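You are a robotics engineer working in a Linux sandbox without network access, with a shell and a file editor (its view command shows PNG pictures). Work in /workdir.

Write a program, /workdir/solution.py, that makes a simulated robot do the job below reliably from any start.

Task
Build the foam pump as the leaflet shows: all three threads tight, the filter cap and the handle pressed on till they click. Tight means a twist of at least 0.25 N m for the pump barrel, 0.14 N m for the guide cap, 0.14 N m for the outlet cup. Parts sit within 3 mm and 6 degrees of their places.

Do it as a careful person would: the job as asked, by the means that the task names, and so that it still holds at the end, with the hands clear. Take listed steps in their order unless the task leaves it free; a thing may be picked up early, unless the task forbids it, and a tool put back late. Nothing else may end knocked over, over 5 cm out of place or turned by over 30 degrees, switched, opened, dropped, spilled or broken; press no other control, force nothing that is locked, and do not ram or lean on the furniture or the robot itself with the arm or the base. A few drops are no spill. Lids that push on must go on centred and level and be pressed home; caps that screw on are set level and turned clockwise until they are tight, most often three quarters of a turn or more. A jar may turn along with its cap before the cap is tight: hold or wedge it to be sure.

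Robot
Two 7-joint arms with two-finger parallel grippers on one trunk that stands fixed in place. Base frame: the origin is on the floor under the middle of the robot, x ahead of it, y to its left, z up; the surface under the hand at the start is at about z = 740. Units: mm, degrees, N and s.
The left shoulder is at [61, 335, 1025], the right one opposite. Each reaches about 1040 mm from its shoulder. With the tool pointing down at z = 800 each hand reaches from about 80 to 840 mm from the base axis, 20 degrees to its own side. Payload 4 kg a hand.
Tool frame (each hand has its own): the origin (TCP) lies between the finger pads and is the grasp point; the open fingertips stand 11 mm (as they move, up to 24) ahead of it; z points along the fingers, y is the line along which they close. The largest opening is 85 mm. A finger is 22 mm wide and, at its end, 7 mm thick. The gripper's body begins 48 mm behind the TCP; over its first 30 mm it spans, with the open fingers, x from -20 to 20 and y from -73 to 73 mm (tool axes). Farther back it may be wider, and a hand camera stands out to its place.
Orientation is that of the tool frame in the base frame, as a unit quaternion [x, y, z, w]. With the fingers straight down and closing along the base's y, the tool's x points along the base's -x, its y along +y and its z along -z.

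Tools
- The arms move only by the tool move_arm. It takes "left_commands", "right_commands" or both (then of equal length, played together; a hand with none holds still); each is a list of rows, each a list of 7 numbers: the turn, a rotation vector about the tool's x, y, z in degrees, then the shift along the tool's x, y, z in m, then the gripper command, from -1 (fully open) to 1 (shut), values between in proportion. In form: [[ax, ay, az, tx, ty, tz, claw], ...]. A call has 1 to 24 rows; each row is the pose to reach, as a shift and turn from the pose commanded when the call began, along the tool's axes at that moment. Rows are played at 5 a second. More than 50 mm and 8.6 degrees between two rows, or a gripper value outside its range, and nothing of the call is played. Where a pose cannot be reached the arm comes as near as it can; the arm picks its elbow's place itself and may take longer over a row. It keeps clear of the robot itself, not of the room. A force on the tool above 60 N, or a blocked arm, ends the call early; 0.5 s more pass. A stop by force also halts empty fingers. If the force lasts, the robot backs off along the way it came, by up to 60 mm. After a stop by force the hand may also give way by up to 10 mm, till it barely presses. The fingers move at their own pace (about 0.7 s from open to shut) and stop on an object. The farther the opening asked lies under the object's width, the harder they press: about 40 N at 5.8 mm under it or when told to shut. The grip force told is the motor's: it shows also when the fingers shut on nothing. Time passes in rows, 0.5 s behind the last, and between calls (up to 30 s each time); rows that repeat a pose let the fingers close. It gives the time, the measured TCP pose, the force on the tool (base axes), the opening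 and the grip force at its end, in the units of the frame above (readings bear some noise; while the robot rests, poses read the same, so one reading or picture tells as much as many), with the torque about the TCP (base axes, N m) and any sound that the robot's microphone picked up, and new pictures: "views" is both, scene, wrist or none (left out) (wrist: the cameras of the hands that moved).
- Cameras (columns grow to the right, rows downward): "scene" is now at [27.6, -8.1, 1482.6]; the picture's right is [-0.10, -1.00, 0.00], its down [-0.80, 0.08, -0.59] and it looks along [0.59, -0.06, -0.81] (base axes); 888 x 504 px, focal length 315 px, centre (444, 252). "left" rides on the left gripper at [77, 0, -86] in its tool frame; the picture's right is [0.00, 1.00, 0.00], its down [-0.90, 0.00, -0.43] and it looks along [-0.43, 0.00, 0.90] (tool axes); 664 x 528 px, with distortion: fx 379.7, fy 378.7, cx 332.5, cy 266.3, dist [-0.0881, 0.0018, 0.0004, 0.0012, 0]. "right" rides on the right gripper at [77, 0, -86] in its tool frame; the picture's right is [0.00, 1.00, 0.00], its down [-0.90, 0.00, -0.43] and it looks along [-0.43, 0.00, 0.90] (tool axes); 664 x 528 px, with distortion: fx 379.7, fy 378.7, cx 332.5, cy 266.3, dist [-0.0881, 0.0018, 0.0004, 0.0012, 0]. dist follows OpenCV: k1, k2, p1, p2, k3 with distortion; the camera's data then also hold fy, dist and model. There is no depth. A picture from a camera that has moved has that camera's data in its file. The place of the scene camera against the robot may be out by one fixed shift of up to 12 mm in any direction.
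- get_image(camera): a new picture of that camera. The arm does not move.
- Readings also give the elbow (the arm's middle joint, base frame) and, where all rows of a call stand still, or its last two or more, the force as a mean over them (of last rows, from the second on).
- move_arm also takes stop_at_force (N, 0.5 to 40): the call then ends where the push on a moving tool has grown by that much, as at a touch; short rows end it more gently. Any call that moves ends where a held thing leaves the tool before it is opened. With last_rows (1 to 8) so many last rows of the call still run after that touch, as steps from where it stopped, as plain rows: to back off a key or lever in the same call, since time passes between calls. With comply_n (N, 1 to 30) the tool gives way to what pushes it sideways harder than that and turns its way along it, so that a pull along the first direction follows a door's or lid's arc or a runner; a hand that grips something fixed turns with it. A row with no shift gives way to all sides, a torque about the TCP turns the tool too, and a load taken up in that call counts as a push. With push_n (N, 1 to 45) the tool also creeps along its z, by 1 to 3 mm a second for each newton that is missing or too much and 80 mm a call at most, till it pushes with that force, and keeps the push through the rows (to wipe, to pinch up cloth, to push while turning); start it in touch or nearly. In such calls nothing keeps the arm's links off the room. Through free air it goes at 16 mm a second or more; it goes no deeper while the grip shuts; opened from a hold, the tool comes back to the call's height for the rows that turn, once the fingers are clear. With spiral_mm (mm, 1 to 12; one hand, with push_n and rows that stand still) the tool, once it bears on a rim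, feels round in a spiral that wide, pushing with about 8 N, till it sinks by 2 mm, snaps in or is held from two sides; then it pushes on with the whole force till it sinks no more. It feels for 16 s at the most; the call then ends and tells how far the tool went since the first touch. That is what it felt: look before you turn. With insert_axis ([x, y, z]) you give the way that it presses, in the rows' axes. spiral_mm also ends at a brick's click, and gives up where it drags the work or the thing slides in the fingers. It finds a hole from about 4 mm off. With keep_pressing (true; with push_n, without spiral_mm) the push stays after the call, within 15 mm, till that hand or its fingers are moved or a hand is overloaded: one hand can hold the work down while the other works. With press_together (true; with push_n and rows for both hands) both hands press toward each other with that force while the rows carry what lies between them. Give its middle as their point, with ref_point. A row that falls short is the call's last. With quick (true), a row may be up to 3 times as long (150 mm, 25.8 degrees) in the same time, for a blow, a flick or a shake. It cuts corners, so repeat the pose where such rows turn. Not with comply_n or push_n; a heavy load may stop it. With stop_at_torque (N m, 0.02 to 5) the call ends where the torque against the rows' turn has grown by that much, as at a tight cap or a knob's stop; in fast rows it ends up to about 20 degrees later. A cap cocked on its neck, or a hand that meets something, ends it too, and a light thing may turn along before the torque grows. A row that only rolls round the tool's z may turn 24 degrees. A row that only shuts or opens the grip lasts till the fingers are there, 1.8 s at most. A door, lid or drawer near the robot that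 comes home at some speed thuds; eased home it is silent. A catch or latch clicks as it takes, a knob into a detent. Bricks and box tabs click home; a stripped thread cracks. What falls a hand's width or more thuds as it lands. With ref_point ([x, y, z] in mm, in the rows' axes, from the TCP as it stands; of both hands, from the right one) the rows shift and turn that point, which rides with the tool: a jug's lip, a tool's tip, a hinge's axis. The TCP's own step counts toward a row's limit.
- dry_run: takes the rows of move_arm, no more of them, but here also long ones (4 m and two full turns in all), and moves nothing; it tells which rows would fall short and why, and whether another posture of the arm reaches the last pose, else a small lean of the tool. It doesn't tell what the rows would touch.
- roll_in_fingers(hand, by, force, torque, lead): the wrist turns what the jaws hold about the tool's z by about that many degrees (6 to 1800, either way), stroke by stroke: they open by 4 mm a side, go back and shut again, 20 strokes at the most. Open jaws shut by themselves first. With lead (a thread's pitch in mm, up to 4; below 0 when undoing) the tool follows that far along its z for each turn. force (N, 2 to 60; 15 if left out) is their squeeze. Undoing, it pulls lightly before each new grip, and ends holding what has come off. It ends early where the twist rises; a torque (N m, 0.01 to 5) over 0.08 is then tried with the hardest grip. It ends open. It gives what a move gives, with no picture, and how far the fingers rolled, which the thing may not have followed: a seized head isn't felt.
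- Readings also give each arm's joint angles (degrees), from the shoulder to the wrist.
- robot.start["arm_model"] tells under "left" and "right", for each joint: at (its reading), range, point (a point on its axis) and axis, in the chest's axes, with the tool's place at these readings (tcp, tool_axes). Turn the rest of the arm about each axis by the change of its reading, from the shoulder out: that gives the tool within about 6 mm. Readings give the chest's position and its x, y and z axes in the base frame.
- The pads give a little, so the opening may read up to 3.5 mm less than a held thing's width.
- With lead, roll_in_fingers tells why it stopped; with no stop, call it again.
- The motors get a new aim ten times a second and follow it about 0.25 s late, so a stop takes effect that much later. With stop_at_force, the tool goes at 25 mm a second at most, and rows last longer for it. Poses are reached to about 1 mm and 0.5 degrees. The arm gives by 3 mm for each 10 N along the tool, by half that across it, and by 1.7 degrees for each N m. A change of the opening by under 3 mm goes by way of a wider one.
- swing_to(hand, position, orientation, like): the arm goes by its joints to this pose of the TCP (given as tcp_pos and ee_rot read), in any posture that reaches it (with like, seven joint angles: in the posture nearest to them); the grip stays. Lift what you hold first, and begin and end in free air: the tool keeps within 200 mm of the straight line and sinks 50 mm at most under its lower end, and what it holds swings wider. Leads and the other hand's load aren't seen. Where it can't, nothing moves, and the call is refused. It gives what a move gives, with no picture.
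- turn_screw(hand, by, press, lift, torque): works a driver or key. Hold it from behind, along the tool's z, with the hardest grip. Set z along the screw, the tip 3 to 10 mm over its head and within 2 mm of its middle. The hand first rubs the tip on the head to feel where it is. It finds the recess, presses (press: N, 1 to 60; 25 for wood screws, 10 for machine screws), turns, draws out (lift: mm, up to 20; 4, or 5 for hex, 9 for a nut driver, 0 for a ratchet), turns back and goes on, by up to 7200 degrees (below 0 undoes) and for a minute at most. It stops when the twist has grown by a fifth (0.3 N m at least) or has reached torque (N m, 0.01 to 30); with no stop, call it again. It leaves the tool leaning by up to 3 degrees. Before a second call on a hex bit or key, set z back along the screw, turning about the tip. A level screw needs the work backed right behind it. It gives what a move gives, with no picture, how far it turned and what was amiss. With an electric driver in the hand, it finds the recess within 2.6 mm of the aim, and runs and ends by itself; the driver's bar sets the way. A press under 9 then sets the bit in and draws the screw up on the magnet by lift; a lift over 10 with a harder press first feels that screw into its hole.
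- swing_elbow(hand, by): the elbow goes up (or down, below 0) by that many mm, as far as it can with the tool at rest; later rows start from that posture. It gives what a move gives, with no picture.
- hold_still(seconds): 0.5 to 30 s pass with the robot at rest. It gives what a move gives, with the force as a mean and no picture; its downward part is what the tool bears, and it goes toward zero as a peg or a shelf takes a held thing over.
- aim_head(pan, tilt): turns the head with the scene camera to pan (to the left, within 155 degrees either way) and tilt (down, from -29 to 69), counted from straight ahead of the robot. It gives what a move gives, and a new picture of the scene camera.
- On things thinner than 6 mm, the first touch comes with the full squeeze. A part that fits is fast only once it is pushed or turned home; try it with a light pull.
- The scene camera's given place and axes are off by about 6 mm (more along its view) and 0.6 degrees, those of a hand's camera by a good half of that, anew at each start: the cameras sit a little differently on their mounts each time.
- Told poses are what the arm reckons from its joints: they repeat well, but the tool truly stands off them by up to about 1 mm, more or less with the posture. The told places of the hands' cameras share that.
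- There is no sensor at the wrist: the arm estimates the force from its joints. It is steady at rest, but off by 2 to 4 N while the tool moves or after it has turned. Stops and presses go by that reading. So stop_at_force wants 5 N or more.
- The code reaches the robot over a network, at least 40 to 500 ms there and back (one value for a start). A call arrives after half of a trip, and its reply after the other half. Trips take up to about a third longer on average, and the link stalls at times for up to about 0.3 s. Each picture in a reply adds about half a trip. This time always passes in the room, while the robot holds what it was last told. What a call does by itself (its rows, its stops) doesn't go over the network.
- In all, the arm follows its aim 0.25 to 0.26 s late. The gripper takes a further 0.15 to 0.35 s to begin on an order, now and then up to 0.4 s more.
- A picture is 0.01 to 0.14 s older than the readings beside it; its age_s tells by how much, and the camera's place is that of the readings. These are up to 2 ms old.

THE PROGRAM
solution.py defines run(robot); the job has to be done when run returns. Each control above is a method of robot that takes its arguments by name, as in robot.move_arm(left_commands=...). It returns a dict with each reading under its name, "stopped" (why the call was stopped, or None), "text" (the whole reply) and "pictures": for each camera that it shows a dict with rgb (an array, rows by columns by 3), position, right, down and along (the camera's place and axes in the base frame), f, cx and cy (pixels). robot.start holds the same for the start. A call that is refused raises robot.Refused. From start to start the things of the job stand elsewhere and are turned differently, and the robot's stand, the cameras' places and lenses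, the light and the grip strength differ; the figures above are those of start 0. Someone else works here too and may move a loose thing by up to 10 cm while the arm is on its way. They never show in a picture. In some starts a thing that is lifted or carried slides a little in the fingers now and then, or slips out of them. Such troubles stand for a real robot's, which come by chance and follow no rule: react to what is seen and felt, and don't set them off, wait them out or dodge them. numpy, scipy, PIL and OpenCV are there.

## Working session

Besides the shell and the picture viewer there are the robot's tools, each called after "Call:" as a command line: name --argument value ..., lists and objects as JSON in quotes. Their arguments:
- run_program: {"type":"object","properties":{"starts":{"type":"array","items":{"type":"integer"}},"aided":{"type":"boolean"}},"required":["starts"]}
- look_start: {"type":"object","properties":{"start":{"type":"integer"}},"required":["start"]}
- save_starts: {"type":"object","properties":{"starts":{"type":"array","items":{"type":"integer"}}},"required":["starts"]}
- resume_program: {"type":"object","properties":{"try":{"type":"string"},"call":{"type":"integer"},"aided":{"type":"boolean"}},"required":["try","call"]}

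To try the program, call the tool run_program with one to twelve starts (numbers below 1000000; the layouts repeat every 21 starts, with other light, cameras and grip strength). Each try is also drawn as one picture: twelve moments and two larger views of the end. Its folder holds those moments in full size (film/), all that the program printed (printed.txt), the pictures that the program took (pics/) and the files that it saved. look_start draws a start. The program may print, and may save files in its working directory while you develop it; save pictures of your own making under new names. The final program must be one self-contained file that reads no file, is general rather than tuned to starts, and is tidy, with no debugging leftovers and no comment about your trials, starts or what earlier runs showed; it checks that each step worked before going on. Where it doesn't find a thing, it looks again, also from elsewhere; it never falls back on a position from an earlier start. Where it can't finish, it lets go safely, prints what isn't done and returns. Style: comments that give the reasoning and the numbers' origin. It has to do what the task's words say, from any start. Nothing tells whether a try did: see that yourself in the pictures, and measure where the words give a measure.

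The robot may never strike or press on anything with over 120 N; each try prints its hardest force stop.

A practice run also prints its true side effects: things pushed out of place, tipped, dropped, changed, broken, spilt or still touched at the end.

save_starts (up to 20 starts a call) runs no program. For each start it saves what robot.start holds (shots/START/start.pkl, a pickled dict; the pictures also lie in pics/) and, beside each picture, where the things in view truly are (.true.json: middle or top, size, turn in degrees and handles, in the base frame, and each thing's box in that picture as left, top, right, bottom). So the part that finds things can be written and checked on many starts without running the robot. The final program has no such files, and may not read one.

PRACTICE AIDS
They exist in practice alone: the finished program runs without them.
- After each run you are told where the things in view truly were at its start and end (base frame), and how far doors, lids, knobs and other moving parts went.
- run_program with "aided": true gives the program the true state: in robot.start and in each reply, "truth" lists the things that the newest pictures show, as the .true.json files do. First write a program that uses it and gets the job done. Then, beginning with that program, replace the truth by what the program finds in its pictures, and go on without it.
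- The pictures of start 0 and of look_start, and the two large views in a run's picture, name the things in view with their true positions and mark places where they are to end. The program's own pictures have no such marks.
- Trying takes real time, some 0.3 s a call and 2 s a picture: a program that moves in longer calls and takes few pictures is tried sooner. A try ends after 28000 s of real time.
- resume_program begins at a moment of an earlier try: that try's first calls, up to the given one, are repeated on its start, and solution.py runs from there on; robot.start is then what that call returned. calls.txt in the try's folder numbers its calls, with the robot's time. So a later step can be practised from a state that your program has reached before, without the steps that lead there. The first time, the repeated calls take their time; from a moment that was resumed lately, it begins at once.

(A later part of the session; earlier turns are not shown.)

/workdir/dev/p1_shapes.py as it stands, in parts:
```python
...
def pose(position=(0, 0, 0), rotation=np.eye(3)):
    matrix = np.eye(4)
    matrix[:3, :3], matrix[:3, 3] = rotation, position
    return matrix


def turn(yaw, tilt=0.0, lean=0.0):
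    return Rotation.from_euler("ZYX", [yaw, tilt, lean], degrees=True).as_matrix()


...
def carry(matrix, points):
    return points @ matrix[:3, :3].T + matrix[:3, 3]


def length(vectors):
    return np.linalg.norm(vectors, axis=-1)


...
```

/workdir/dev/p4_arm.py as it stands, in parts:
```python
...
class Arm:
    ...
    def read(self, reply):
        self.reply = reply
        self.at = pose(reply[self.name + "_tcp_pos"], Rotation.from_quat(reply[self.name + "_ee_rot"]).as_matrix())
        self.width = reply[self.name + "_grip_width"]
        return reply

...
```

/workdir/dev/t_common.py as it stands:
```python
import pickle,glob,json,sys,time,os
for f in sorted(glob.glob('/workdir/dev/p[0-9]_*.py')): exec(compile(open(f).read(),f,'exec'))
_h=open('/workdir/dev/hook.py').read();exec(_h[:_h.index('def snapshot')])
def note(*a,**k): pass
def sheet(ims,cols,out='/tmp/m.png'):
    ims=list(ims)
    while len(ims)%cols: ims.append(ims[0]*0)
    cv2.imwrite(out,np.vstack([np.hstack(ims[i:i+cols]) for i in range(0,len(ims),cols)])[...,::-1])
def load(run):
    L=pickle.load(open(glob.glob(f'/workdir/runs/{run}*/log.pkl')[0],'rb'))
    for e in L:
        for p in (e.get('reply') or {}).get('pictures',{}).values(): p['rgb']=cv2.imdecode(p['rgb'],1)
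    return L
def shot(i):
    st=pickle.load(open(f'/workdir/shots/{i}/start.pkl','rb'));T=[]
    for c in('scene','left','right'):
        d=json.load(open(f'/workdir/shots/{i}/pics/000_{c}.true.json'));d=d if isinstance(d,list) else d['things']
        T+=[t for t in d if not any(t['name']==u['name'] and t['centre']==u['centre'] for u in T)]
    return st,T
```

```bash
cd /workdir/dev; grep -l -i "left the tool\|thud" /workdir/runs/*/*.txt; grep -n "step\|measure\|grip\|insert\|after\|base\|hold" /workdir/runs/014*/printed.txt | cut -c1-170 | head -60
```

```text
/workdir/runs/005_start6/printed.txt
/workdir/runs/011_start8/printed.txt
/workdir/runs/012_start8/printed.txt
2:[130|218s] step outlet cup
3:[133|226s] measure outlet cup [ 0.24 -0.21  0.  ] fit=0.59
4:[137|232s] grip outlet cup 42.10 17.20 [-0.3 -0.4  1.2]
5:[139|237s] hold [0.19 0.03 0.06] [ 0.17 -0.03  0.04] [-0.48 -0.4  57.  ] 0.62 TRUE [641.0, -49.0, 836.0] [812.0, 860.0] tilt 0 yaw -146.0 fit=0.61
6:[139|237s] base [-0.48  0.55  0.  ] fit=0.62
7:[142|242s] insert outlet cup 0 [-0.34 -0.11  7.14] stopped in row 13 (right hand): the force on the tool changed by as much as was asked; the commanded pose now lies on
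13:[153|372s] after outlet cup [-0.54  0.11  1.57] TRUE [605.0, -28.0, 797.0] [773.0, 820.0] tilt 0 yaw -143.0 fit=0.61
14:[153|372s] step pump barrel
15:[156|380s] measure pump barrel [ 8.73 -1.99  0.  ] fit=0.12
17:[156|380s] step pump barrel
18:[158|384s] measure pump barrel [ 0.59 -0.99  0.  ] fit=0.63
19:[164|391s] grip pump barrel 50.70 16.20 [-0.4 -1.7  1. ]
20:[168|399s] step pump barrel
21:[170|402s] measure pump barrel [ 0.39 -0.86  0.  ] fit=0.59
22:[175|408s] grip pump barrel 50.70 16.20 [ 1.2 -1.4  0.6]
23:[177|412s] hold [-0.41 -0.23  0.42] [-0.55 -0.3   0.62] [ 0.4   0.25 57.  ] 0.69 TRUE [645.0, 75.0, 864.0] [812.0, 917.0] tilt 0 yaw 123.0 fit=0.65
24:[177|412s] base [ 0.41 -0.18  0.  ] fit=0.64
25:[180|418s] insert pump barrel 0 [ 0.01 -0.2   6.79] stopped in row 13 (left hand): the force on the tool changed by as much as was asked; the commanded pose now lies o
31:[192|554s] after pump barrel [-0.28 -0.38  0.5 ] TRUE [605.0, 50.0, 824.0] [772.0, 877.0] tilt 0 yaw 114.0 fit=0.60
32:[192|554s] step piston
33:[194|558s] measure piston [ 0.75 -0.51  0.  ] fit=0.69
34:[199|565s] grip piston 12.00 16.60 [0.9 1.  0.9]
35:[201|569s] hold [-0.21  0.07  0.88] [-3.07 -0.08  3.94] [ 0.81  0.15 56.99] 0.77 TRUE [640.0, 71.0, 952.0] [890.0, 1015.0] tilt 0 yaw -124.0 fit=0.63
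36:[201|569s] base [0.   0.08 0.  ] fit=0.65
37:[207|582s] insert piston 0 [ 0.58 -0.47 -0.78] None [ 0.8 -1.   0.6] None TRUE [605.0, 50.0, 859.0] [797.0, 922.0] tilt 0 yaw -124.0
38:[211|586s] after piston [ 0.06 -0.86 -1.67] TRUE [605.0, 50.0, 859.0] [797.0, 922.0] tilt 0 yaw -124.0 fit=0.91
39:[211|586s] step guide cap
40:[213|590s] measure guide cap [0.12 0.07 0.  ] fit=0.41
41:[217|596s] grip guide cap 58.00 16.70 [ 0.1 -0.4 -0.1]
42:[219|600s] hold [-0.18 -0.08  1.1 ] [-0.2  -0.08  1.08] [ 0.55 -0.1  57.  ] 0.62 TRUE [648.0, 74.0, 947.0] [935.0, 958.0] tilt 0 yaw -50.0 fit=0.55
43:[219|600s] base [-0.04 -0.68  0.  ] fit=0.60
44:[222|608s] insert guide cap 0 [-0.39  0.59  6.8 ] stopped in row 24 (left hand): the force on the tool changed by as much as was asked; the commanded pose now lies on 
50:[233|741s] after guide cap [-0.06  0.93  0.31] TRUE [605.0, 50.0, 876.0] [865.0, 887.0] tilt 0 yaw -49.0 fit=0.71
51:[233|741s] step rubber buffer
52:[236|750s] measure rubber buffer [-0.89  0.16  0.  ] fit=0.50
53:[240|755s] grip rubber buffer 28.10 17.50 [0.3 0.2 1.1]
54:[242|758s] hold [-0.37 -0.07 -0.65] [-0.75 -0.05 -0.15] [-1.26  0.19 56.99] 0.70 TRUE [632.0, 30.0, 942.0] [936.0, 948.0] tilt 0 yaw 180.0 fit=0.64
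55:[242|758s] base [-1.21  0.83  0.  ] fit=0.60
56:[245|765s] insert rubber buffer 0 [ 0.34 -0.01  1.95] None [-1.5 -1.2  5.3] None TRUE [604.0, 50.0, 893.0] [887.0, 898.0] tilt 0 yaw 180.0
57:[249|770s] after rubber buffer [-0.45  0.51  4.49] TRUE [604.0, 50.0, 893.0] [887.0, 898.0] tilt 0 yaw 180.0 fit=0.57
58:[249|770s] step pump handle
59:[251|775s] measure pump handle [-0.82  0.42  0.  ] fit=0.63
60:[255|780s] grip pump handle 46.80 20.10 [-0.9 -0.6 -0.5]
61:[257|785s] hold [-0.29 -0.07  0.6 ] [-0.61 -0.08  1.06] [ 0.05  0.94 56.99] 0.63 TRUE [635.0, 23.0, 950.0] [936.0, 963.0] tilt 0 yaw -42.0 fit=0.60
62:[257|785s] base [0.2  0.32 0.  ] fit=0.60
63:[260|790s] insert pump handle 0 [ 0.42 -0.91  5.2 ] stopped in row 11 (right hand): the force on the tool changed by as much as was asked; the commanded pose now lies 
70:[275|814s] after pump handle [-0.2  -0.19  6.09] TRUE [605.0, 50.0, 921.0] [908.0, 935.0] tilt 0 yaw -41.0 fit=0.71
```

```bash
cd /workdir/dev; cat > d2.py <<'EOF'
import pickle,glob,sys,numpy as np
from scipy.spatial.transform import Rotation as R
np.set_printoptions(suppress=True,precision=1,linewidth=200)
for run in sys.argv[1:]:
    L=pickle.load(open(glob.glob(f'/workdir/runs/{run}*/log.pkl')[0],'rb'));prev=None
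    for e in L:
        r=e.get('reply')
        if not r: continue
        if e['name'] in('roll_in_fingers','swing_to'):
            h=e['kw']['hand'];y=lambda r:round((R.from_quat(r[h+'_ee_rot'])*R.from_euler('y',180,degrees=True)).as_euler('ZYX',degrees=True)[0])
            print(run,e['call'],e['name'][:5],h[0],{k:e['kw'].get(k) for k in('by','torque')},f"{r['clock']-prev['clock']:.0f}s",'q7',prev[h+'_joint angles'][6],'->',np.array(r[h+'_joint angles']),'yaw',y(prev),y(r),'dz',np.subtract(r[h+'_tcp_pos'],prev[h+'_tcp_pos']) if e['name'][0]=='r' else '',r[h+'_grip_width'],r.get('fingers rolled'),r.get('strokes'),(r['stopped'] or '')[:40])
        if 'clock' in r and 'left_joint angles' in r: prev=r
EOF
python3 d2.py 014 015 016; python3 - <<'EOF'
import pickle,json,numpy as np
st=pickle.load(open('/workdir/shots/0/start.pkl','rb'))
print([j['range'] for j in st['arm_model']['left']['joints']] if 'joints' in st['arm_model']['left'] else st['arm_model']['left'].keys())
import os;os.chdir('/workdir/dev');exec(open('t_common.py').read())
out=[]
for i in range(21):
    T=shot(i)[1]+(shot(i+21)[1] if i+21<41 else []);by={t['name']:t for t in T};b=by['foam pump base'];B=pose((*b['centre'][:2],740),turn(b['yaw']));o=carry(B,np.array([78.,0,0]))
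    out.append([round(length(o[:2]-by[n]['centre'][:2])) if n in by else -1 for n in('pump barrel','piston')])
print(out)
EOF
```

```text
014 145 roll_ r {'by': 1080, 'torque': 0.196} 68s q7 111.3 -> [  45.2   58.7   37.6   64.8  -35.    66.6 -168.6] yaw -30 20 dz [-0.3 -0.2 -5. ] 61.9 1030.0 6 
014 146 roll_ r {'by': 1080, 'torque': 0.196} 24s q7 -168.6 -> [25.4 55.6 -7.5 63.2  6.9 61.4  4.6] yaw 20 -142 dz [-0.5  0.1  0.6] 62.9 32.0 2 the twist at the wrist rose to the torqu
014 147 roll_ r {'by': 1080, 'torque': 0.196} 12s q7 4.6 -> [26.2 55.4 -5.6 63.3  5.1 61.3 -2.3] yaw -142 -150 dz [-0.2 -0.1  0.1] 62.4 2.0 2 the twist at the wrist rose to the torqu
014 148 roll_ r {'by': 1080, 'torque': 0.196} 12s q7 -2.3 -> [26.4 55.4 -5.4 63.3  4.8 61.3 -3.3] yaw -150 -152 dz [0.1 0.  0.2] 61.6 1.0 2 the twist at the wrist rose to the torqu
014 151 swing r {'by': None, 'torque': None} 7s q7 -2.8 -> [ 24.4  49.8 -11.2  54.7   8.9  76.2 116.2] yaw -152 -30 dz  85.3 None None 
014 184 roll_ l {'by': 1080, 'torque': 0.35} 60s q7 112.3 -> [ 11.3  55.1 -38.1  62.6  33.   71.6 153.5] yaw 30 -20 dz [-1.1 -0.3 -3.8] 64.0 770.0 5 
014 185 roll_ l {'by': 1080, 'torque': 0.35} 41s q7 153.5 -> [ 17.6  51.9 -22.1  62.7  19.3  68.4  82.1] yaw -20 59 dz [ 0.2  1.2 -1. ] 64.5 317.0 4 the twist at the wrist rose to the torqu
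014 186 roll_ l {'by': 1080, 'torque': 0.35} 12s q7 82.1 -> [ 17.3  52.  -22.7  62.6  19.8  68.6  84.6] yaw 59 56 dz [0.3 0.3 0.1] 74.4 1.0 2 the twist at the wrist rose to the torqu
014 187 roll_ l {'by': 1080, 'torque': 0.35} 13s q7 84.6 -> [ 17.3  52.3 -22.8  62.   19.9  69.2  85.1] yaw 56 56 dz [ 0.1 -0.3  0.1] 74.4 1.0 2 the twist at the wrist rose to the torqu
014 190 swing l {'by': None, 'torque': None} 2s q7 87.4 -> [ 19.6  47.1 -19.1  51.2  14.   83.5 115.4] yaw 56 30 dz  85.3 None None 
014 225 roll_ l {'by': 1080, 'torque': 0.196} 60s q7 113.6 -> [ 11.6  53.5 -37.6  60.8  31.   74.1 155. ] yaw 30 -20 dz [-1.   1.  -3.8] 72.3 770.0 5 
014 226 roll_ l {'by': 1080, 'torque': 0.196} 39s q7 155.0 -> [ 21.1  49.1 -13.8  61.9  11.6  69.5  51.5] yaw -20 94 dz [ 0.1  0.3 -1.4] 72.0 280.0 4 the twist at the wrist rose to the torqu
014 227 roll_ l {'by': 1080, 'torque': 0.196} 11s q7 51.5 -> [ 20.8  49.2 -14.4  61.7  12.   69.8  53.6] yaw 94 92 dz [0.  0.  0.3] 73.3 2.0 2 the twist at the wrist rose to the torqu
014 228 roll_ l {'by': 1080, 'torque': 0.196} 12s q7 53.6 -> [ 20.5  49.5 -15.1  61.3  12.5  70.2  55.9] yaw 92 89 dz [ 0.  -0.4  0.1] 73.3 2.0 2 the twist at the wrist rose to the torqu
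014 231 swing l {'by': None, 'torque': None} 4s q7 57.9 -> [ 22.5  45.6 -12.9  44.7   9.1  90.2 118.6] yaw 89 30 dz  85.3 None None 
015 146 roll_ r {'by': 40, 'torque': 0.1} 20s q7 -168.6 -> [  42.5   57.3   31.    64.7  -29.1   64.7 -142.1] yaw 20 49 dz [-0.4  0.1  0.2] 61.9 22.0 2 the twist at the wrist rose to the torqu
015 147 roll_ r {'by': 40, 'torque': 0.2} 20s q7 -142.1 -> [  39.    56.    23.    64.7  -22.    62.7 -111.1] yaw 49 84 dz [ 0.  -0.3  0.2] 62.9 2.0 2 the twist at the wrist rose to the torqu
015 148 roll_ r {'by': 40, 'torque': 0.3} 14s q7 -111.1 -> [  40.7   56.3   26.8   65.2  -25.6   63.3 -126.2] yaw 84 67 dz [-0.3 -0.1  0.9] 62.4 17.0 2 the twist at the wrist rose to the torqu
015 149 roll_ r {'by': 40, 'torque': 0.3} 13s q7 -126.2 -> [  40.7   56.3   26.8   65.1  -25.6   63.4 -126.5] yaw 67 67 dz [-0.2 -0.4  0.2] 61.6 1.0 2 the twist at the wrist rose to the torqu
015 150 roll_ r {'by': 40, 'torque': 0.4} 16s q7 -126.5 -> [  43.6   57.4   33.6   65.4  -31.8   65.2 -163.9] yaw 67 26 dz [-1.1  0.1  0.1] 61.6 40.0 2 
015 151 roll_ r {'by': 40, 'torque': 0.5} 14s q7 -163.9 -> [  41.8   56.8   29.2   64.9  -27.5   64.2 -145.4] yaw 26 47 dz [1.9 0.5 0. ] 61.6 40.0 1 
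015 152 roll_ r {'by': 40, 'torque': 0.7} 14s q7 -145.4 -> [  41.4   56.5   28.1   64.9  -26.6   63.8 -140.9] yaw 47 52 dz [-0.3  0.9  0.5] 61.9 40.0 1 
015 153 roll_ r {'by': 40, 'torque': 1.0} 13s q7 -140.9 -> [  41.1   56.3   27.2   65.   -25.6   63.5 -136.5] yaw 52 57 dz [-1.3  0.5 -0.2] 61.9 40.0 1 
016 185 roll_ l {'by': 600, 'torque': 0.1} 39s q7 153.5 -> [ 19.7  51.3 -17.4  62.5  15.3  68.1  63.7] yaw -20 80 dz [ 0.  -0.2 -0.6] 64.0 306.0 4 the twist at the wrist rose to the torqu
016 186 roll_ l {'by': 30, 'torque': 0.2} 12s q7 63.7 -> [ 19.8  51.4 -17.4  62.1  15.3  68.5  63.7] yaw 80 80 dz [-0.1 -0.4  0.3] 75.7 0.0 2 the twist at the wrist rose to the torqu
016 187 roll_ l {'by': 30, 'torque': 0.3} 13s q7 63.7 -> [ 19.4  51.5 -18.1  62.   15.8  68.7  66.1] yaw 80 77 dz [0.1 0.3 0.2] 74.9 1.0 2 the twist at the wrist rose to the torqu
016 188 roll_ l {'by': 30, 'torque': 0.35} 13s q7 66.1 -> [ 19.2  51.8 -18.8  61.7  16.3  69.1  69. ] yaw 77 74 dz [ 0.  -0.4  0. ] 75.1 1.0 2 the twist at the wrist rose to the torqu
016 189 roll_ l {'by': 30, 'torque': 0.4} 13s q7 69.0 -> [ 17.7  52.3 -22.6  61.7  19.6  69.6  83.6] yaw 74 57 dz [-1.  -0.7  0.3] 64.5 1.0 2 the twist at the wrist rose to the torqu
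016 190 roll_ l {'by': 30, 'torque': 0.5} 6s q7 83.6 -> [ 14.8  53.3 -29.3  62.   25.1  70.4 110.3] yaw 57 27 dz [-1.   0.6 -0.1] 75.1 30.0 1 
016 191 roll_ l {'by': 30, 'torque': 0.7} 7s q7 110.3 -> [ 12.2  54.5 -35.9  62.4  30.5  71.9 137.1] yaw 27 -3 dz [-2.2  1.1  0.8] 64.0 30.0 1 
dict_keys(['at', 'range', 'point', 'axis', 'slides', 'tcp', 'tool_axes'])
[[506, 396], [276, 407], [398, 297], [438, 435], [338, 468], [520, 272], [226, 523], [392, 208], [536, 397], [510, 169], [367, 265], [390, 170], [377, 299], [297, 203], [235, 273], [260, 408], [201, 477], [274, 319], [140, 480], [302, 162], [493, 301]]
```

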